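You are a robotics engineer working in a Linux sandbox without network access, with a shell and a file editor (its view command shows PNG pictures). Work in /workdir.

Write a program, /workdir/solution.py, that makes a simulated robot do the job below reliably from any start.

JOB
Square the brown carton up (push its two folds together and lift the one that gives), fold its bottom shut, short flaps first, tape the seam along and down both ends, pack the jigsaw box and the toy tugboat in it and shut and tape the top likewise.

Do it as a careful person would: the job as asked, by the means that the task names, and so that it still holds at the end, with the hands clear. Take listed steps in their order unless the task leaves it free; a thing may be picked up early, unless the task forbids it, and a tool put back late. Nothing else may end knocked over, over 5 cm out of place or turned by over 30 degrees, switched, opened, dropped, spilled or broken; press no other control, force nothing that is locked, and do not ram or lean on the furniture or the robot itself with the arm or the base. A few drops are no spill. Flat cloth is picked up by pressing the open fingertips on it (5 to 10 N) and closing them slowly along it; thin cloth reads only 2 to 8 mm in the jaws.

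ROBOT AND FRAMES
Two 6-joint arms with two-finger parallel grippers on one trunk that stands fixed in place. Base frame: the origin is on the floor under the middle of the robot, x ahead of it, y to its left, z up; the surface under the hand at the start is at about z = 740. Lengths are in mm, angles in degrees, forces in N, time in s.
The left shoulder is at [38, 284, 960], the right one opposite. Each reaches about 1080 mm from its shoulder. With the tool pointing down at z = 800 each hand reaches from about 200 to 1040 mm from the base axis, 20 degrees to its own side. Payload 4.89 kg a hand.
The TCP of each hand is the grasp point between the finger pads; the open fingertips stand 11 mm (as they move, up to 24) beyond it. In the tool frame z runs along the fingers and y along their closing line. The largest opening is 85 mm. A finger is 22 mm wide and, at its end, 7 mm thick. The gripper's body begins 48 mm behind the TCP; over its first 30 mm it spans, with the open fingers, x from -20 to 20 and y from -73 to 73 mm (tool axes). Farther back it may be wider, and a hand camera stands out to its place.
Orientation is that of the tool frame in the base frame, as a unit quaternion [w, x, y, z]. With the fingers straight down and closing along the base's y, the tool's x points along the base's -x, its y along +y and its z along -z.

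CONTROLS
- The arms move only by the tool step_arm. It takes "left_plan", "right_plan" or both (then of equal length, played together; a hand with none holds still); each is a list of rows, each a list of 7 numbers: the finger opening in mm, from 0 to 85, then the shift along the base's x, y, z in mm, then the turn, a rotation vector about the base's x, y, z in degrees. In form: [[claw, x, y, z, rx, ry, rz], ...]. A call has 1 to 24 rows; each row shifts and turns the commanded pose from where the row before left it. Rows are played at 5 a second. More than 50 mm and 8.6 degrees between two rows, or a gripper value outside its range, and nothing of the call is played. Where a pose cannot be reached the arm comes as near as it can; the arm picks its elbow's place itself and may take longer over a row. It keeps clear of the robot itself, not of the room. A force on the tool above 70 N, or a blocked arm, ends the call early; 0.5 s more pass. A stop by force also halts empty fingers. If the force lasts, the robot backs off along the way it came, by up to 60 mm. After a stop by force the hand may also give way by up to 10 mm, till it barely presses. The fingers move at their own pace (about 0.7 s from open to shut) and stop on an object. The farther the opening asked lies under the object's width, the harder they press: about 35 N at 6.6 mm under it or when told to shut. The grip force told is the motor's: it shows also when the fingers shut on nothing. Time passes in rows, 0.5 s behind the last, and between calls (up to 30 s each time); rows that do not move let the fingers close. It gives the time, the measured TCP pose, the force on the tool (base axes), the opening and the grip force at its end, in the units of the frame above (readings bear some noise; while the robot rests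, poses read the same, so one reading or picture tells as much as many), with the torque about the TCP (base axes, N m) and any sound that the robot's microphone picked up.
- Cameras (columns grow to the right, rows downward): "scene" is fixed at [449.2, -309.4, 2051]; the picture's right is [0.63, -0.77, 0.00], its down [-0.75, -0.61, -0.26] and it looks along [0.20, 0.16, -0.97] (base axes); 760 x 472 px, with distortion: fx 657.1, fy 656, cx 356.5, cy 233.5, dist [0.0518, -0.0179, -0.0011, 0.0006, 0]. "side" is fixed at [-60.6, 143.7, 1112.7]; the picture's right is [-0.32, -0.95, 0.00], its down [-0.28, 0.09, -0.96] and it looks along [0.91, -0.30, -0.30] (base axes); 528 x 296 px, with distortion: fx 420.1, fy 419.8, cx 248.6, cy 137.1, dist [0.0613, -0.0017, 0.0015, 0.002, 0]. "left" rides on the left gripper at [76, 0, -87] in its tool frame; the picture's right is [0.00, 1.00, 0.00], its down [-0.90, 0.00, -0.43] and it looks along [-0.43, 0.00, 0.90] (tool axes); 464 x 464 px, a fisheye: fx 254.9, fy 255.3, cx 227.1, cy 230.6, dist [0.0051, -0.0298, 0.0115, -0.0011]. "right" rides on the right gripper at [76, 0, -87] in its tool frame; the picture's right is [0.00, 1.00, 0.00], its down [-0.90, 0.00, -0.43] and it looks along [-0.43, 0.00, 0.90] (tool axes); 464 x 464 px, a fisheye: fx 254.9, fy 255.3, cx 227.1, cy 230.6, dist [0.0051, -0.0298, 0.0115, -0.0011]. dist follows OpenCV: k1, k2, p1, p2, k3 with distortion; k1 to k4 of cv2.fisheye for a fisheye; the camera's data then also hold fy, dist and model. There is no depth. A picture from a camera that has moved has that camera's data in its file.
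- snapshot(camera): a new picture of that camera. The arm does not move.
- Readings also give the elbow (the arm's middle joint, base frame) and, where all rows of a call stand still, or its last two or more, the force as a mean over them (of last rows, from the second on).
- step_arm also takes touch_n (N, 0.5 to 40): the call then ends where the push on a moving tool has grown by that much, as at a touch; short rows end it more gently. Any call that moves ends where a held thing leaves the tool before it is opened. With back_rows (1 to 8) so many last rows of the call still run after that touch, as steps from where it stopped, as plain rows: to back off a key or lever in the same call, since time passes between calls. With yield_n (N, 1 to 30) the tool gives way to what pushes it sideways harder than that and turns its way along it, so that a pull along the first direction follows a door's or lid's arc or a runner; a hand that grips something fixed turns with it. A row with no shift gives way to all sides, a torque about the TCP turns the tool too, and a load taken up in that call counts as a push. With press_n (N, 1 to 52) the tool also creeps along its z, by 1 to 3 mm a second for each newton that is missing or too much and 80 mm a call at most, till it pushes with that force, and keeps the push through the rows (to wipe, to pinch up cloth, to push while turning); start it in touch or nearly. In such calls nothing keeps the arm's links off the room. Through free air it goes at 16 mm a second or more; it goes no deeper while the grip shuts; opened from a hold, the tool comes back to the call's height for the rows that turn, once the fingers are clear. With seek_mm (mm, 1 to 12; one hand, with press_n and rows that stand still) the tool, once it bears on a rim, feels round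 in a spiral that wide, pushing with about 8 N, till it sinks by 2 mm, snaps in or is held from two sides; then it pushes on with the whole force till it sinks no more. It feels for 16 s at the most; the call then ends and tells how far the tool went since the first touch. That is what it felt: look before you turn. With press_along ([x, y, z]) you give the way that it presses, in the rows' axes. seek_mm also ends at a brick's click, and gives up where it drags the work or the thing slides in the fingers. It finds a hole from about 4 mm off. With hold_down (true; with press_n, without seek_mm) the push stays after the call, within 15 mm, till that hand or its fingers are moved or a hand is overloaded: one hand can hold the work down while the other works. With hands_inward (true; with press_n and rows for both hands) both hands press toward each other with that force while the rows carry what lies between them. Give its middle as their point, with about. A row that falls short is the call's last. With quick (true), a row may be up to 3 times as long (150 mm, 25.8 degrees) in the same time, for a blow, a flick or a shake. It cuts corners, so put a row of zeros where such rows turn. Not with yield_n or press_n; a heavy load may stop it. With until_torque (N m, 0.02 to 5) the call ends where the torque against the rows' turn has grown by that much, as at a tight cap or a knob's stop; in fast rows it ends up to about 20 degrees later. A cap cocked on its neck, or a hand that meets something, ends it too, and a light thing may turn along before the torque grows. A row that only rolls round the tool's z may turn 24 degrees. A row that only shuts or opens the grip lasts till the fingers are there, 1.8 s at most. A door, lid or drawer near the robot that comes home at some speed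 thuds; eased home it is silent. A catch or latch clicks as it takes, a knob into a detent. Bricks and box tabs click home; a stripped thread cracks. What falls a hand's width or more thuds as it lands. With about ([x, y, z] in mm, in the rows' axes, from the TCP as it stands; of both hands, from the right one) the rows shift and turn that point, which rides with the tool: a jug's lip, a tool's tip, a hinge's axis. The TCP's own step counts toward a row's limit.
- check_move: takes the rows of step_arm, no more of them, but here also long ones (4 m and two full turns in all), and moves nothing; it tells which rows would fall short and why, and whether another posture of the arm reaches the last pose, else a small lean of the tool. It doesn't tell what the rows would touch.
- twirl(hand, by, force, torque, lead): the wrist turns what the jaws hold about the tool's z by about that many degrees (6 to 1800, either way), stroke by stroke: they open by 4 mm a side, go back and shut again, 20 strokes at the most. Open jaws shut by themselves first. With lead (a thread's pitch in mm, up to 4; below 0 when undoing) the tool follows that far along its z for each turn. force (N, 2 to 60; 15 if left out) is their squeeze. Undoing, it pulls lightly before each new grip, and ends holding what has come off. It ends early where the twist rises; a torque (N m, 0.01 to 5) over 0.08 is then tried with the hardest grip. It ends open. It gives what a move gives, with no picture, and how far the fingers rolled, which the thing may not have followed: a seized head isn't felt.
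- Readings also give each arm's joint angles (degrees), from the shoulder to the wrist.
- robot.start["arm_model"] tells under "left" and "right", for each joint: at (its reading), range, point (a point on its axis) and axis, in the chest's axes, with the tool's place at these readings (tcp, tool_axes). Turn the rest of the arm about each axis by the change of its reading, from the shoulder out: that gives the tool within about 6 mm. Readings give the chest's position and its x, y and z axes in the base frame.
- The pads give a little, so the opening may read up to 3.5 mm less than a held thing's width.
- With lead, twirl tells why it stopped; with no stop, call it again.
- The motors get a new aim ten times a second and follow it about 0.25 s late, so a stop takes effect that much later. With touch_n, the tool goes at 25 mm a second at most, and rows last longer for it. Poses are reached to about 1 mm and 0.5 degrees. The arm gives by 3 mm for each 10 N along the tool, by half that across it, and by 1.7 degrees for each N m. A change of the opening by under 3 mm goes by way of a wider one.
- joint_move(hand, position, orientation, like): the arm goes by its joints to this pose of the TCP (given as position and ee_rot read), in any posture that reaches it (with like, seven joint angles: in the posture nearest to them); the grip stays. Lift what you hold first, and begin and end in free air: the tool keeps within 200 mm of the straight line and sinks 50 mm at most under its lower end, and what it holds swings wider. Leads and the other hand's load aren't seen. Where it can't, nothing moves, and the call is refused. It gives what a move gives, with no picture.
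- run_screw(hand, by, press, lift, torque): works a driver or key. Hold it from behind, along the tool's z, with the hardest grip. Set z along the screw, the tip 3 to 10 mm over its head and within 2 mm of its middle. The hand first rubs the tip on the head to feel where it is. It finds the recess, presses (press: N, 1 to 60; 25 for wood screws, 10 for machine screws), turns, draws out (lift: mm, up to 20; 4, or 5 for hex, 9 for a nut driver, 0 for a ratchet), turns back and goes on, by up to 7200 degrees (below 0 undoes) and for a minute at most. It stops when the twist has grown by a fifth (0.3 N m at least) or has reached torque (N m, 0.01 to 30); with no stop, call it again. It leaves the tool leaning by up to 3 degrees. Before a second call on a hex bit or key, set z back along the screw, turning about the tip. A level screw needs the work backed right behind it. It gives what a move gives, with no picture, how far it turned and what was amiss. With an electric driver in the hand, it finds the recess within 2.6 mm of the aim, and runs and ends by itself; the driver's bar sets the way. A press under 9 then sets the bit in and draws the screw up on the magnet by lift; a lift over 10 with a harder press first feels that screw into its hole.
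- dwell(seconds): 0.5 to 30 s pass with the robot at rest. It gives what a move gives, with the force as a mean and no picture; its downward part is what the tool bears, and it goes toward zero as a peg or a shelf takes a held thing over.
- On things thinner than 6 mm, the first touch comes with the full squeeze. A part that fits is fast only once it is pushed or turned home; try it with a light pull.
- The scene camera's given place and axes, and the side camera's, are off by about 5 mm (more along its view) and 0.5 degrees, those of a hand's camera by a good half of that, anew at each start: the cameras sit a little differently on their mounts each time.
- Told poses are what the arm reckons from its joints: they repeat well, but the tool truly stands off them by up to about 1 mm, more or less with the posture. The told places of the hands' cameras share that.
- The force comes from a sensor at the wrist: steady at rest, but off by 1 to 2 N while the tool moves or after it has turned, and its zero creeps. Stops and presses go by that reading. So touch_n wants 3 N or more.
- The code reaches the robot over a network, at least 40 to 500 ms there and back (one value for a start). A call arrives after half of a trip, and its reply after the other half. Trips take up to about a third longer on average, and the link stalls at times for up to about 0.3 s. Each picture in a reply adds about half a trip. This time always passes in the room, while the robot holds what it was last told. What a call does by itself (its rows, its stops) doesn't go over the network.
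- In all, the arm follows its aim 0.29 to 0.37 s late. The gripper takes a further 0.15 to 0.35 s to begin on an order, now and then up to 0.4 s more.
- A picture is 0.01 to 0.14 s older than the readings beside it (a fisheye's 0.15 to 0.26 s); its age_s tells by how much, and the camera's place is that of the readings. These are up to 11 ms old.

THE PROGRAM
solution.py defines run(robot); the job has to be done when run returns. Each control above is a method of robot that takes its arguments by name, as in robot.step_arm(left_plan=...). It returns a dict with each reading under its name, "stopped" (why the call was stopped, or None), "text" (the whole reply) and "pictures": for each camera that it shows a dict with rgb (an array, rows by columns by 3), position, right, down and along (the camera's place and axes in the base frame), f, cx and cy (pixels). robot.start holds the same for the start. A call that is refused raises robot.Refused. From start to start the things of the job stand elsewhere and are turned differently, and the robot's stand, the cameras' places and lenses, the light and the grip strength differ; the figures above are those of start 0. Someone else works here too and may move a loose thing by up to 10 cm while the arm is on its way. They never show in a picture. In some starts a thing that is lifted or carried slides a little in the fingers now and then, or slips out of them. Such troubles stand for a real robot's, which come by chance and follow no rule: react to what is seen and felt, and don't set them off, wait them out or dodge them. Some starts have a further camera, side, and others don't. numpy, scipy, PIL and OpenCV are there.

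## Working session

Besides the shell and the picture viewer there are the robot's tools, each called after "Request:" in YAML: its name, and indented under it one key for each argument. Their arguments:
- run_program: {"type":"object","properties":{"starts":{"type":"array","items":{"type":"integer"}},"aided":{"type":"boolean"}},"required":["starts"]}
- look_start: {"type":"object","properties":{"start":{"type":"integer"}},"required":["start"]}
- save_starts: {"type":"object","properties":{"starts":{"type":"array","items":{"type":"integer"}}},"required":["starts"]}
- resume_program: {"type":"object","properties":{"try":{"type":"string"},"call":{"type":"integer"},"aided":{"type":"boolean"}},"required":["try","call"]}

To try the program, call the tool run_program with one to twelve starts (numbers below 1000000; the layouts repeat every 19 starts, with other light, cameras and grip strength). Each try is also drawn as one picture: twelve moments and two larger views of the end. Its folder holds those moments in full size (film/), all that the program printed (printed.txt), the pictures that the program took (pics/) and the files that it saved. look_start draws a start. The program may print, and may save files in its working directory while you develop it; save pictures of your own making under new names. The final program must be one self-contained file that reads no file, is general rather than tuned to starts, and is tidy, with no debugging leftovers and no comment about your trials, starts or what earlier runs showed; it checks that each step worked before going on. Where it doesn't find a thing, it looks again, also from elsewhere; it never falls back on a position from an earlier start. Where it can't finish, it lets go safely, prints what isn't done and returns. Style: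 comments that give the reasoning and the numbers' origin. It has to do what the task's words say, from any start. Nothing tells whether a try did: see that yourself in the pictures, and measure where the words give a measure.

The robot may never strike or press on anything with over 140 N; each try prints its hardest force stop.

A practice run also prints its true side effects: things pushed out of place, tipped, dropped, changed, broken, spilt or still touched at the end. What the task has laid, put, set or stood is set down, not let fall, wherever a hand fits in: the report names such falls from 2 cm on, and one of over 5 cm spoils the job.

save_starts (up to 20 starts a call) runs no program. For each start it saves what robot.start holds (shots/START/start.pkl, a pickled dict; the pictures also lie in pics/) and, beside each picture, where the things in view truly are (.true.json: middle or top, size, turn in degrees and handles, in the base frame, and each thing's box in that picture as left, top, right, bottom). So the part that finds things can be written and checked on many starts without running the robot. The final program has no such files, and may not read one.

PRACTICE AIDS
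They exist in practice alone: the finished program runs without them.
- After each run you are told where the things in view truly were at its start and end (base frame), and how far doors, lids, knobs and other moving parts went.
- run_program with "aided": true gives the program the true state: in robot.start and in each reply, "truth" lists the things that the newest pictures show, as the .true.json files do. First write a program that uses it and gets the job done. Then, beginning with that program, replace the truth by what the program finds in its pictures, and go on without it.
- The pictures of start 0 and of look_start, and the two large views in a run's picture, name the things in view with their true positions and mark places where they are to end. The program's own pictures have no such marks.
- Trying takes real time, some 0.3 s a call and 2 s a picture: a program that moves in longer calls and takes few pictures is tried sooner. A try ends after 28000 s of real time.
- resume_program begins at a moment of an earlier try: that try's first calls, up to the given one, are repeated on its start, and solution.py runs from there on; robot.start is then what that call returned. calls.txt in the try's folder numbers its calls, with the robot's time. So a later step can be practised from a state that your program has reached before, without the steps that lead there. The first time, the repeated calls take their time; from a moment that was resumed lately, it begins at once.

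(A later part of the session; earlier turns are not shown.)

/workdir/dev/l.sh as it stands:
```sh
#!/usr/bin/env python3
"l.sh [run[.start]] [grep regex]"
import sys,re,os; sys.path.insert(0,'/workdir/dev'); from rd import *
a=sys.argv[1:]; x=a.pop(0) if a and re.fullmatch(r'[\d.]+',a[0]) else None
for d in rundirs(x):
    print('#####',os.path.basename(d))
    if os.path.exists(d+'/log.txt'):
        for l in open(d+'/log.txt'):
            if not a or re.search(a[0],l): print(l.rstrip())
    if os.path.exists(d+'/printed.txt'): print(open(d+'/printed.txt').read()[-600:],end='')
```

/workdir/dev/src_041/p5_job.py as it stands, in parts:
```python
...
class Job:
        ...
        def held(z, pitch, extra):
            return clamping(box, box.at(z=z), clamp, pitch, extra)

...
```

```bash
cd /workdir/dev; ./l.sh | grep -v "^Not done" | awk '/^#####/{p=0;print;next} /^== 4/{p=1} p||/FAIL|calib|spot|ABORT/'
```

```text
##### 041_start2
  calib {'left': '[1.5,1.1,-2.6,-0.0,0.1,-0.1]', 'right': '[3.0,1.2,-2.5,-0.1,0.1,0.5]'} err [0.8,1.2,0.0]
  spot [660,-93,20] landing [680,-127,-75]
== 4 fold the short bottom flaps call 90 t=298 real=305 C[687,-165,871] y20 t90 W=90
  check#95 carton True m0.97 s0.51 [659,-91,20] err[-0.5,2.1,0.1] C[687,-165,871] y20 t90 W=90
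== 5 fold the long bottom flaps call 99 t=357 real=368 C[685,-165,871] y21 t90 Lb=94 W=89 Rb=95
  check#103 carton True m0.92 s0.67 [660,-91,20] err[0.0,1.4,-0.7] C[685,-165,871] y21 t90 Lb=94 W=89 Rb=95
== 6 tape the bottom call 108 t=398 real=410 C[684,-162,871] y21 t90 Kb=53 Kt=2 Fb=53 Lb=94 W=89 Rb=95
  check#114 carton True m0.89 s0.94 [658,-90,20] err[-0.7,-0.2,-0.6] C[684,-162,871] y21 t90 Kb=53 Kt=2 Fb=53 Lb=94 W=89 Rb=95
  check#122 gun True m0.74 s0.97 [960,-421,58] err[-0.6,-0.7,-0.5]
  roller 126,-50:2.6,-0.5 126,-50:6.0,0.5 126,-20:4.7,-1.2 102,14:0.4,0.1e-1,0 102,12:-1.4,13.0e-1,0 102,12:0.9,4.4e-1,5 102,12:-0.8,9.8e-1,2 102,12:0.8,5.8e-1,4 102,12:-0.5,10.2e-1,3
  FAIL#141 Failed("the roller doesn't meet the flaps") up_far_end:1835 < tape:1627 C[684,-164,871] y21 t90 Kb=91 Fb=90 Lb=95 W=88 Rb=99
== 99 end call 142 t=493 real=545 C[684,-164,871] y21 t90 Kb=91 Fb=90 Lb=95 W=88 Rb=99
Trouble while trying to tape the bottom: the roller doesn't meet the flaps.
##### 041_start3
  calib {'left': '[0.1,1.2,-3.4,0.0,0.1,0.2]', 'right': '[-3.5,1.6,2.7,-0.0,-0.1,0.2]'} err [3.4,-1.4,-0.2]
  spot [660,-103,-20] landing [723,-144,-90]
== 4 fold the short bottom flaps call 90 t=289 real=290 C[633,-177,871] y-18 t90 W=89
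  check#96 carton True m0.99 s0.58 [662,-104,-19] err[3.2,0.8,-0.5] C[633,-177,871] y-18 t90 W=89
== 5 fold the long bottom flaps call 100 t=351 real=351 C[635,-178,871] y-18 t90 Lb=95 W=88 Rb=95
  check#104 carton True m0.93 s0.73 [662,-104,-18] err[1.7,0.8,-0.1] C[635,-178,871] y-18 t90 Lb=95 W=88 Rb=95
== 6 tape the bottom call 109 t=392 real=392 C[635,-177,871] y-18 t90 Kb=53 Fb=53 Lb=95 W=88 Rb=95
  check#114 carton True m0.95 s0.99 [663,-104,-18] err[2.2,0.3,-0.0] C[635,-177,871] y-18 t90 Kb=53 Fb=53 Lb=95 W=88 Rb=95
  check#123 gun True m0.75 s0.96 [1114,-351,27] err[1.8,-0.2,-0.6]
   !136 heard: rip, rip
   !141 stopped in row 4 (left hand): the held thing left the tool
   !150 heard: rip, rip
   !159 heard: snap
  roller 126,-50:2.5,0.1 126,-50:5.3,-0.2 126,-20:4.7,-1.0 102,14:-0.2,0.8e-2,0 102,12:-0.0,10.6e-2,0 102,12:0.9,6.9e-2,3 60,12:1.8,8.1e-2,3 18,12:1.0,6.9e-2,3 -23,12:0.8,7.7e-2,3 -64,12:1.1,7.6e-2,3 -106,12:1.0,7.6e-2,3 -126,-3:1.0,0.9e-2,3 -126,-8:-3.3,2.5e-2,3 -126,-8:-4.4,2.1e1,3 -126,-28:-4.5,1.5e3,3 -126,-53:-5.1,1.9e4,3 -171,-53:0.5,1.0e4,3
== 7 turn the carton over call 168 t=563 real=646 C[639,-179,871] y-16 t90 Kb=90 Kt=2 Fb=90 Lb=95 W=88 Rb=95
  check#174 carton True m0.88 s0.61 [663,-104,-18] err[0.3,1.8,-1.8] C[639,-179,871] y-16 t90 Kb=90 Kt=2 Fb=90 Lb=95 W=88 Rb=95
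  check#188 carton True m0.92 s0.46 [663,-104,-18] err[-0.1,-0.8,-89.6] C[640,-176,853] y72 t88 Kb=90 Fb=90 Lb=93 W=88 Rb=93
  check#205 carton True m0.94 s1.00 [667,-103,-18] err[3.4,0.3,0.1] C[642,-177,797] y162 t90 Kb=90 Fb=90 Lb=92 W=88 Rb=92
== 8 spread its top flaps call 205 t=657 real=756 C[642,-177,797] y162 t90 Kb=90 Fb=90 Lb=92 W=88 Rb=92
  check#210 carton True m0.94 s1.00 [666,-103,-18] err[2.7,0.3,0.1] C[642,-177,797] y162 t90 Kb=90 Fb=90 Lb=92 W=88 Rb=92
== 9 pack the jigsaw box call 214 t=682 real=780 C[642,-177,797] y162 t90 Kb=90 Kt=-36 Fb=90 Ft=-36 Lb=92 W=88 Rb=92
  check#218 jigsaw box True m1.00 s1.00 [709,151,87] err[2.7,1.5,-0.2]
  check#225 carton True m0.88 s0.82 [667,-102,-18] err[3.1,1.0,0.4] C[642,-177,797] y162 t90 Kb=90 Kt=-36 Fb=90 Ft=-36 Lb=92 W=88 Rb=92
== 10 pack the toy tugboat call 232 t=727 real=836 C[642,-177,797] y162 t90 Kb=90 Kt=-36 Fb=90 Ft=-36 Lb=90 W=88 Rb=92
  check#235 toy tugboat True m1.00 s1.00 [485,61,125] err[1.0,2.7,-0.1]
  check#242 carton True m0.88 s0.78 [667,-102,-18] err[3.5,1.4,0.4] C[642,-177,797] y162 t90 Kb=90 Kt=-36 Fb=90 Ft=-36 Lb=90 W=88 Rb=92
== 11 fold the short top flaps call 249 t=772 real=887 C[640,-176,797] y162 t90 Kb=90 Kt=-36 Fb=90 Ft=-36 Lb=90 W=88 Rb=90
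  check#254 carton True m0.88 s0.45 [667,-101,-18] err[4.8,1.0,0.5] C[640,-176,797] y162 t90 Kb=90 Kt=-36 Fb=90 Ft=-36 Lb=90 W=88 Rb=90
== 12 fold the long top flaps call 258 t=830 real=956 C[641,-177,797] y161 t90 Kb=90 Kt=-36 Fb=90 Ft=-36 Lb=90 Lt=95 W=88 Rb=90 Rt=93
  check#263 carton True m0.95 s0.69 [667,-102,-18] err[2.1,1.9,0.9] C[641,-177,797] y161 t90 Kb=90 Kt=-36 Fb=90 Ft=-36 Lb=90 Lt=95 W=88 Rb=90 Rt=93
  check#271 carton True m0.79 s0.56 [679,-61,-18] err[2.6,0.7,-0.3] C[655,-136,797] y162 t90 Kb=90 Kt=7 Fb=90 Ft=-34 Lb=90 Lt=95 W=88 Rb=90 Rt=93
  check#274 carton True m0.79 s0.60 [679,-62,-18] err[2.7,0.4,-0.3] C[655,-136,797] y162 t90 Kb=90 Kt=7 Fb=90 Ft=-34 Lb=90 Lt=95 W=88 Rb=90 Rt=93
  check#283 carton True m0.88 s0.73 [679,-62,-18] err[2.1,0.4,-0.2] C[655,-136,797] y162 t90 Kb=90 Kt=6 Fb=90 Ft=-34 Lb=90 Lt=97 W=88 Rb=90 Rt=93
== 13 tape the top call 288 t=954 real=1092 C[656,-128,797] y162 t90 Kb=90 Kt=53 Fb=90 Ft=53 Lb=90 Lt=97 W=88 Rb=90 Rt=93
  check#293 carton True m0.97 s0.99 [680,-58,-18] err[1.2,-3.2,-0.4] C[656,-128,797] y162 t90 Kb=90 Kt=53 Fb=90 Ft=53 Lb=90 Lt=97 W=88 Rb=90 Rt=93
  check#301 gun True m0.75 s0.96 [1115,-351,27] err[1.6,0.5,0.1]
   !315 heard: rip, rip
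   !321 stopped in row 4 (left hand): the held thing left the tool
   !334 heard: rip, rip
   !340 heard: snap
  roller 126,-50:2.7,1.2 126,-50:4.8,0.6 126,-20:4.1,-0.9 102,14:1.5,7.0e-3,0 102,12:0.4,18.3e-3,0 102,12:3.4,10.2e-3,5 102,12:1.3,8.9e-3,7 60,12:1.7,8.5e-3,9 18,12:0.6,3.5e-3,10 18,12:-0.7,8.4e-3,6 -23,12:1.2,9.1e-3,7 -23,12:1.1,6.4e-3,8 -64,12:1.1,7.8e-3,7 -106,12:0.9,7.9e-3,7 -126,-3:-1.9,4.2e-3,7 -126,-8:-6.3,2.4e-3,7 -126,-28:-4.2,2.7e-4,7 -126,-53:-5.5,1.2e-2,7 -171,-53:0.4,0.7e-2,7
== 14 take the hands away call 349 t=1133 real=1362 C[657,-128,797] y162 t90 Kb=90 Kt=90 Fb=90 Ft=90 Lb=90 Lt=96 W=88 Rb=90 Rt=93
== 99 end call 354 t=1152 real=1377 C[657,-128,797] y162 t90 Kb=90 Kt=90 Fb=90 Ft=90 Lb=90 Lt=96 W=88 Rb=90 Rt=93
The carton is packed and taped.
##### 041_start6
  calib {'left': '[-0.1,0.1,-4.9,0.1,0.1,0.0]', 'right': '[-3.1,2.4,-1.9,-0.2,-0.2,0.2]'} err [-0.3,-1.8,-0.2]
  spot [600,-39,-10] landing [616,-43,-75]
== 4 fold the short bottom flaps call 88 t=280 real=292 C[588,-114,871] y-10 t90 W=90
  check#94 carton True m0.98 s0.58 [600,-37,-10] err[-1.1,1.0,0.0] C[588,-114,871] y-10 t90 W=90
== 5 fold the long bottom flaps call 98 t=342 real=354 C[587,-114,871] y-9 t90 Lb=94 W=89 Rb=94
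  check#102 carton True m0.96 s0.72 [600,-37,-10] err[-0.4,0.7,-0.6] C[587,-114,871] y-9 t90 Lb=94 W=89 Rb=94
== 6 tape the bottom call 107 t=383 real=396 C[586,-113,871] y-9 t90 Kb=53 Fb=53 Lb=94 W=89 Rb=94
  check#112 carton True m0.89 s1.00 [599,-38,-9] err[-0.9,-0.3,-0.5] C[586,-113,871] y-9 t90 Kb=53 Fb=53 Lb=94 W=89 Rb=94
  check#120 gun True m0.76 s0.94 [986,-238,31] err[-2.8,-1.2,0.2]
   !133 heard: rip, rip
   !146 heard: rip, rip
   !148 heard: rip, rip
   !154 heard: snap
  roller 126,-50:4.3,0.6 126,-50:5.4,0.0e3,0 126,-20:4.5,-0.6e3,0 102,14:-0.6,3.6e1,0 102,12:-2.1,15.6e1,0 102,12:0.1,8.0e1,5 60,12:0.2,7.6e1,5 18,12:1.0,8.4e1,5 -23,12:0.6,7.3e1,6 -64,12:-0.1,7.1e1,6 -106,12:0.5,6.5e1,6 -126,-3:-1.8,0.1e1,5 -126,-8:-5.1,0.3e1,5 -126,-28:-4.5,0.0e1,5 -126,-53:-5.1,-1.1e2,5 -171,-53:-1.0,-0.5e2,5
== 7 turn the carton over call 162 t=546 real=625 C[587,-113,871] y-9 t90 Kb=90 Fb=90 Lb=93 W=89 Rb=94
  check#167 carton True m0.91 s0.67 [598,-37,-10] err[-2.2,0.2,-0.5] C[587,-113,871] y-9 t90 Kb=90 Fb=90 Lb=93 W=89 Rb=94
  check#181 carton True m0.92 s0.54 [598,-37,-9] err[-1.3,0.1,-89.4] C[586,-113,853] y80 t89 Kb=90 Fb=90 Lb=92 W=89 Rb=92
  check#198 carton True m0.96 s1.00 [596,-36,-10] err[-0.6,-0.5,0.0] C[585,-112,797] y170 t90 Kb=90 Fb=90 Lb=92 W=89 Rb=91
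== 8 spread its top flaps call 198 t=636 real=737 C[585,-112,797] y170 t90 Kb=90 Fb=90 Lb=92 W=89 Rb=91
  check#202 carton True m0.96 s1.00 [596,-36,-10] err[-1.3,-0.3,0.0] C[585,-112,797] y170 t90 Kb=90 Fb=90 Lb=92 W=89 Rb=91
== 9 pack the jigsaw box call 206 t=658 real=760 C[585,-112,797] y170 t90 Kb=90 Kt=-36 Fb=90 Ft=-36 Lb=91 W=89 Rb=91
  check#210 jigsaw box True m1.00 s1.00 [604,234,88] err[-2.7,-0.4,-0.2]
  check#217 carton True m0.88 s0.77 [595,-36,-10] err[-1.8,-0.3,0.2] C[585,-112,797] y170 t90 Kb=90 Kt=-36 Fb=90 Ft=-36 Lb=91 W=89 Rb=91
== 10 pack the toy tugboat call 224 t=706 real=818 C[585,-112,797] y170 t90 Kb=90 Kt=-36 Fb=90 Ft=-36 Lb=90 W=89 Rb=91
  check#228 toy tugboat True m0.99 s1.00 [469,192,206] err[-3.7,-2.5,0.0]
  FAIL#230 Failed('a finger came down on the toy tugboat') pack:1718 C[585,-112,797] y170 t90 Kb=90 Kt=-36 Fb=90 Ft=-36 Lb=90 W=89 Rb=91
== 99 end call 231 t=722 real=835 C[585,-112,797] y170 t90 Kb=90 Kt=-36 Fb=90 Ft=-36 Lb=90 W=89 Rb=91
Trouble while trying to pack the toy tugboat: a finger came down on the toy tugboat.
##### 041_start9
  calib {'left': '[0.7,2.2,1.2,-0.0,0.1,0.3]', 'right': '[-3.7,-0.5,-5.5,-0.1,0.1,0.1]'} err [-0.5,-3.9,-0.0]
  spot [600,40,0] landing [597,36,-75]
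== 4 fold the short bottom flaps call 86 t=271 real=290 C[600,-35,871] y1 t90 W=89
  check#92 carton True m0.99 s0.58 [600,41,1] err[0.2,-1.5,-0.4] C[600,-35,871] y1 t90 W=89
== 5 fold the long bottom flaps call 96 t=334 real=351 C[600,-35,871] y2 t90 Lb=95 W=89 Rb=95
  check#100 carton True m0.98 s0.71 [600,41,1] err[0.6,-1.5,-1.0] C[600,-35,871] y2 t90 Lb=95 W=89 Rb=95
== 6 tape the bottom call 105 t=375 real=391 C[600,-35,871] y2 t90 Kb=53 Fb=53 Lb=94 W=89 Rb=95
  check#110 carton True m0.88 s0.94 [598,40,2] err[-0.8,-1.8,-0.5] C[600,-35,871] y2 t90 Kb=53 Fb=53 Lb=94 W=89 Rb=95
  check#118 gun True m0.76 s0.96 [988,-246,40] err[-1.1,-2.5,0.0]
   !131 heard: rip, rip
   !136 stopped in row 4 (left hand): the held thing left the tool
   !145 heard: rip, rip
   !149 heard: rip, rip
   !156 heard: snap
  roller 126,-50:3.7,0.3 126,-50:5.6,0.1e2,0 126,-20:5.3,1.1e2,0 102,14:0.4,1.8e2,0 102,12:-0.9,13.1e2,0 102,12:0.5,6.9e2,5 60,12:0.6,8.1e2,5 18,12:0.4,7.6e2,5 -23,12:0.9,8.5e2,5 -64,12:0.9,5.2e2,6 -64,12:-0.6,9.5e2,4 -64,12:-0.3,7.7e2,6 -106,12:0.0,7.9e2,6 -126,-3:0.4,1.7e2,6 -126,-8:-6.6,8.3e2,6 -126,-28:-3.6,2.5e0,6 -126,-28:-5.4,2.4e3,6 -126,-53:-5.2,3.1e3,6 -171,-53:0.2,2.1e3,6
== 7 turn the carton over call 164 t=541 real=623 C[603,-36,871] y3 t90 Kb=90 Fb=90 Lb=94 W=89 Rb=95
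  check#169 carton True m0.90 s0.68 [598,40,2] err[-2.2,-1.5,-1.2] C[603,-36,871] y3 t90 Kb=90 Fb=90 Lb=94 W=89 Rb=95
  check#183 carton True m0.96 s0.54 [598,40,2] err[-0.2,0.0,89.9] C[600,-37,853] y92 t89 Kb=90 Fb=90 Lb=93 W=89 Rb=94
  check#200 carton True m0.97 s1.00 [597,37,2] err[-0.5,-2.5,-0.4] C[601,-37,797] y-178 t90 Kb=90 Fb=90 Lb=92 W=89 Rb=92
== 8 spread its top flaps call 200 t=632 real=736 C[601,-37,797] y-178 t90 Kb=90 Fb=90 Lb=92 W=89 Rb=92
  check#205 carton True m0.96 s1.00 [597,37,2] err[-0.8,-2.3,-0.5] C[601,-37,797] y-178 t90 Kb=90 Fb=90 Lb=92 W=89 Rb=92
== 9 pack the jigsaw box call 209 t=656 real=760 C[600,-39,797] y-178 t90 Kb=90 Kt=-36 Fb=90 Ft=-37 Lb=92 W=89 Rb=92
  check#214 jigsaw box True m0.69 s1.00 [399,194,5] err[0.0,-1.1,-0.2]
  check#222 carton True m0.90 s0.80 [596,38,2] err[-0.5,0.0,-0.3] C[600,-39,797] y-178 t90 Kb=90 Kt=-36 Fb=90 Ft=-37 Lb=92 W=89 Rb=92
== 10 pack the toy tugboat call 229 t=714 real=827 C[600,-39,797] y-178 t90 Kb=90 Kt=-36 Fb=90 Ft=-37 Lb=90 W=89 Rb=92
  check#234 toy tugboat True m0.99 s1.00 [389,14,273] err[0.9,-4.7,-0.3]
  check#241 carton True m0.86 s0.76 [596,38,2] err[-0.4,0.5,-0.3] C[600,-39,797] y-178 t90 Kb=90 Kt=-36 Fb=90 Ft=-37 Lb=90 W=89 Rb=92
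== 11 fold the short top flaps call 248 t=771 real=891 C[594,-41,797] y-179 t90 Kb=90 Kt=-36 Fb=90 Ft=-37 Lb=90 W=89 Rb=90
  check#253 carton True m0.94 s0.44 [596,38,2] err[4.0,1.7,0.7] C[594,-41,797] y-179 t90 Kb=90 Kt=-36 Fb=90 Ft=-37 Lb=90 W=89 Rb=90
== 12 fold the long top flaps call 257 t=829 real=961 C[596,-41,797] y-179 t90 Kb=90 Kt=-36 Fb=90 Ft=-37 Lb=90 Lt=96 W=89 Rb=90 Rt=94
  check#261 carton True m0.94 s0.70 [595,37,1] err[1.0,0.7,0.4] C[596,-41,797] y-179 t90 Kb=90 Kt=-36 Fb=90 Ft=-37 Lb=90 Lt=96 W=89 Rb=90 Rt=94
  check#269 carton True m0.77 s0.55 [590,82,1] err[-1.3,-0.8,-0.0] C[594,6,797] y-179 t90 Kb=90 Kt=11 Fb=90 Ft=-37 Lb=90 Lt=96 W=89 Rb=90 Rt=94
  check#272 carton True m0.79 s0.59 [590,82,1] err[-1.2,-1.0,0.1] C[594,6,797] y-179 t90 Kb=90 Kt=11 Fb=90 Ft=-37 Lb=90 Lt=96 W=89 Rb=90 Rt=94
  check#280 carton True m0.86 s0.72 [589,82,1] err[-1.3,-1.4,0.2] C[593,6,797] y-179 t90 Kb=90 Kt=7 Fb=90 Ft=-37 Lb=90 Lt=96 W=89 Rb=90 Rt=95
== 13 tape the top call 285 t=952 real=1099 C[594,14,797] y-179 t90 Kb=90 Kt=53 Fb=90 Ft=53 Lb=90 Lt=96 W=89 Rb=90 Rt=95
  check#291 carton True m0.92 s1.00 [589,85,1] err[-2.6,-6.2,0.0] C[594,14,797] y-179 t90 Kb=90 Kt=53 Fb=90 Ft=53 Lb=90 Lt=96 W=89 Rb=90 Rt=95
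  check#299 gun True m0.77 s0.94 [987,-245,40] err[-1.0,-4.3,-0.3]
   !317 stopped in row 4 (left hand): the held thing left the tool
   !326 heard: rip, rip
   !329 heard: rip, rip
   !336 heard: snap
  roller 126,-50:3.8,-0.4 126,-50:6.2,-0.2e2,0 126,-20:5.5,-0.8e3,0 102,14:-0.1,2.0e3,0 102,12:-1.0,14.0e3,0 102,12:0.8,7.8e3,5 60,12:1.1,8.8e3,5 18,12:0.5,7.7e3,6 -23,12:0.6,7.7e3,6 -64,12:0.7,7.2e3,6 -106,12:0.9,8.1e3,6 -126,-3:-0.2,1.9e3,6 -126,-8:-9.1,9.6e3,6 -126,-8:-4.3,5.8e-1,6 -126,-28:-5.3,2.0e0,6 -126,-53:-5.8,1.4e0,6 -171,-53:-0.4,1.4e0,6
== 14 take the hands away call 344 t=1120 real=1362 C[593,14,797] y-179 t90 Kb=90 Kt=91 Fb=90 Ft=90 Lb=90 Lt=96 W=89 Rb=90 Rt=95
== 99 end call 349 t=1138 real=1377 C[593,14,797] y-179 t90 Kb=90 Kt=91 Fb=90 Ft=90 Lb=90 Lt=96 W=89 Rb=90 Rt=95
The carton is packed and taped.
```

```bash
cd /workdir/dev
cp -r ../src /workdir/dev/src_041; ls ../runs/041_start3 | head -50 | tr '\n' ' ' | cut -c1-300; ls ../runs/041_start3/film
```

```text
calls.txt ck0.pkl ck1.pkl ck10.pkl ck11.pkl ck12.pkl ck13.pkl ck14.pkl ck2.pkl ck3.pkl ck4.pkl ck5.pkl ck6.pkl ck7.pkl ck8.pkl ck9.pkl ck99.pkl film film.png log.txt pics printed.txt solution.py v004_scene.pkl v008_left.pkl v011_left.pkl v018_right.pkl v021_right.pkl v024_left.pkl v025_right.pkl v04
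00_0s.png
01_40s.png
02_81s.png
03_130s.png
04_189s.png
05_286s.png
06_368s.png
07_511s.png
08_711s.png
09_906s.png
10_1062s.png
11_1153s.png
```

View /workdir/runs/041_start3/film.png

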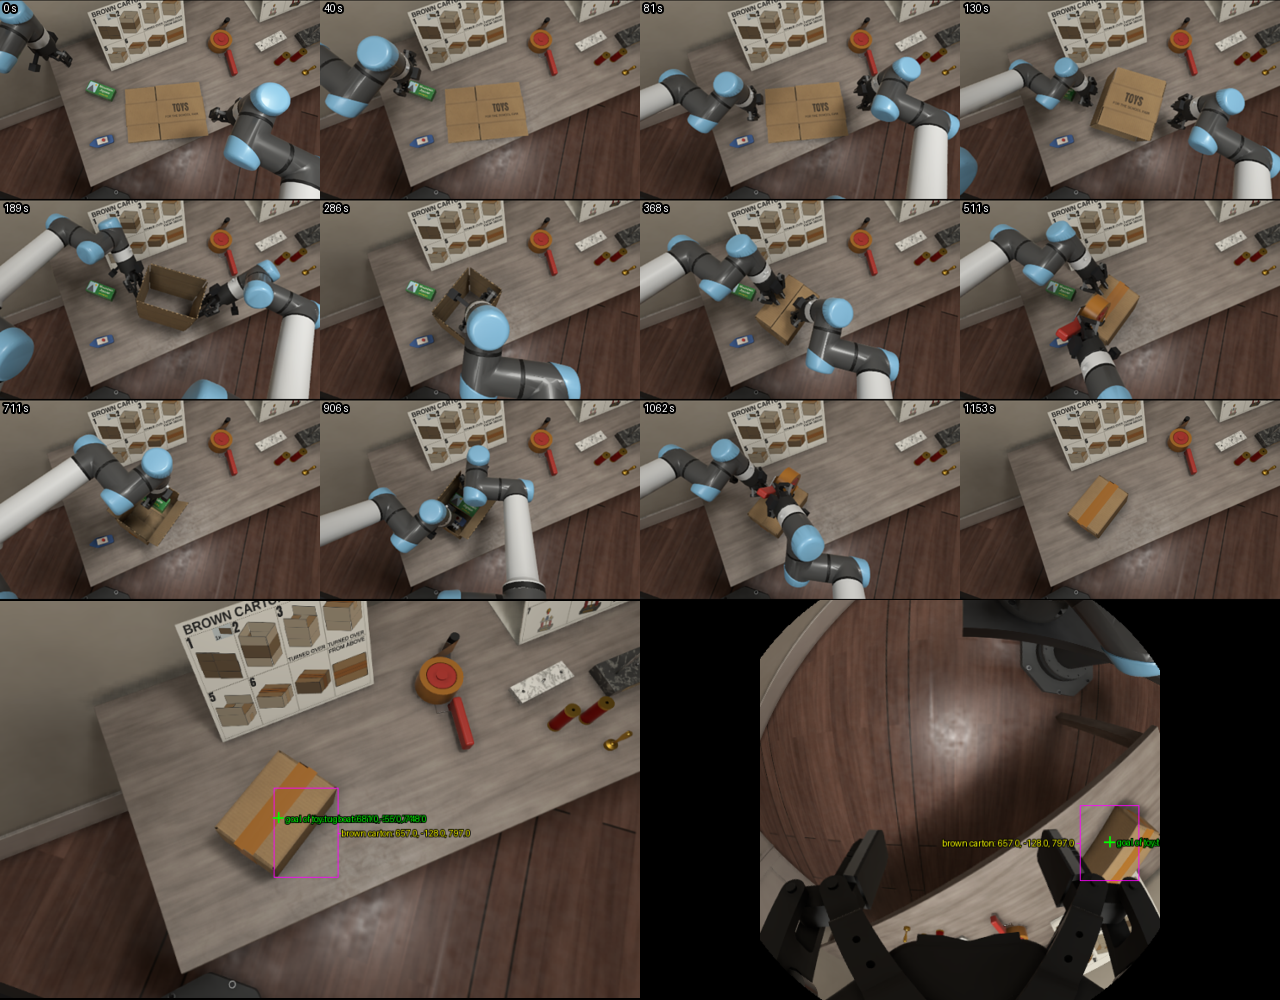

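```bash
cd /workdir; ls; wc -l src/*
```

```text
__pycache__
dev
pics
runs
shots
solution.py
src
start0
  295 src/p1_geom.py
  324 src/p2_vision.py
  344 src/p3_poses.py
  195 src/p4_arms.py
  696 src/p5_job.py
 1854 total
```

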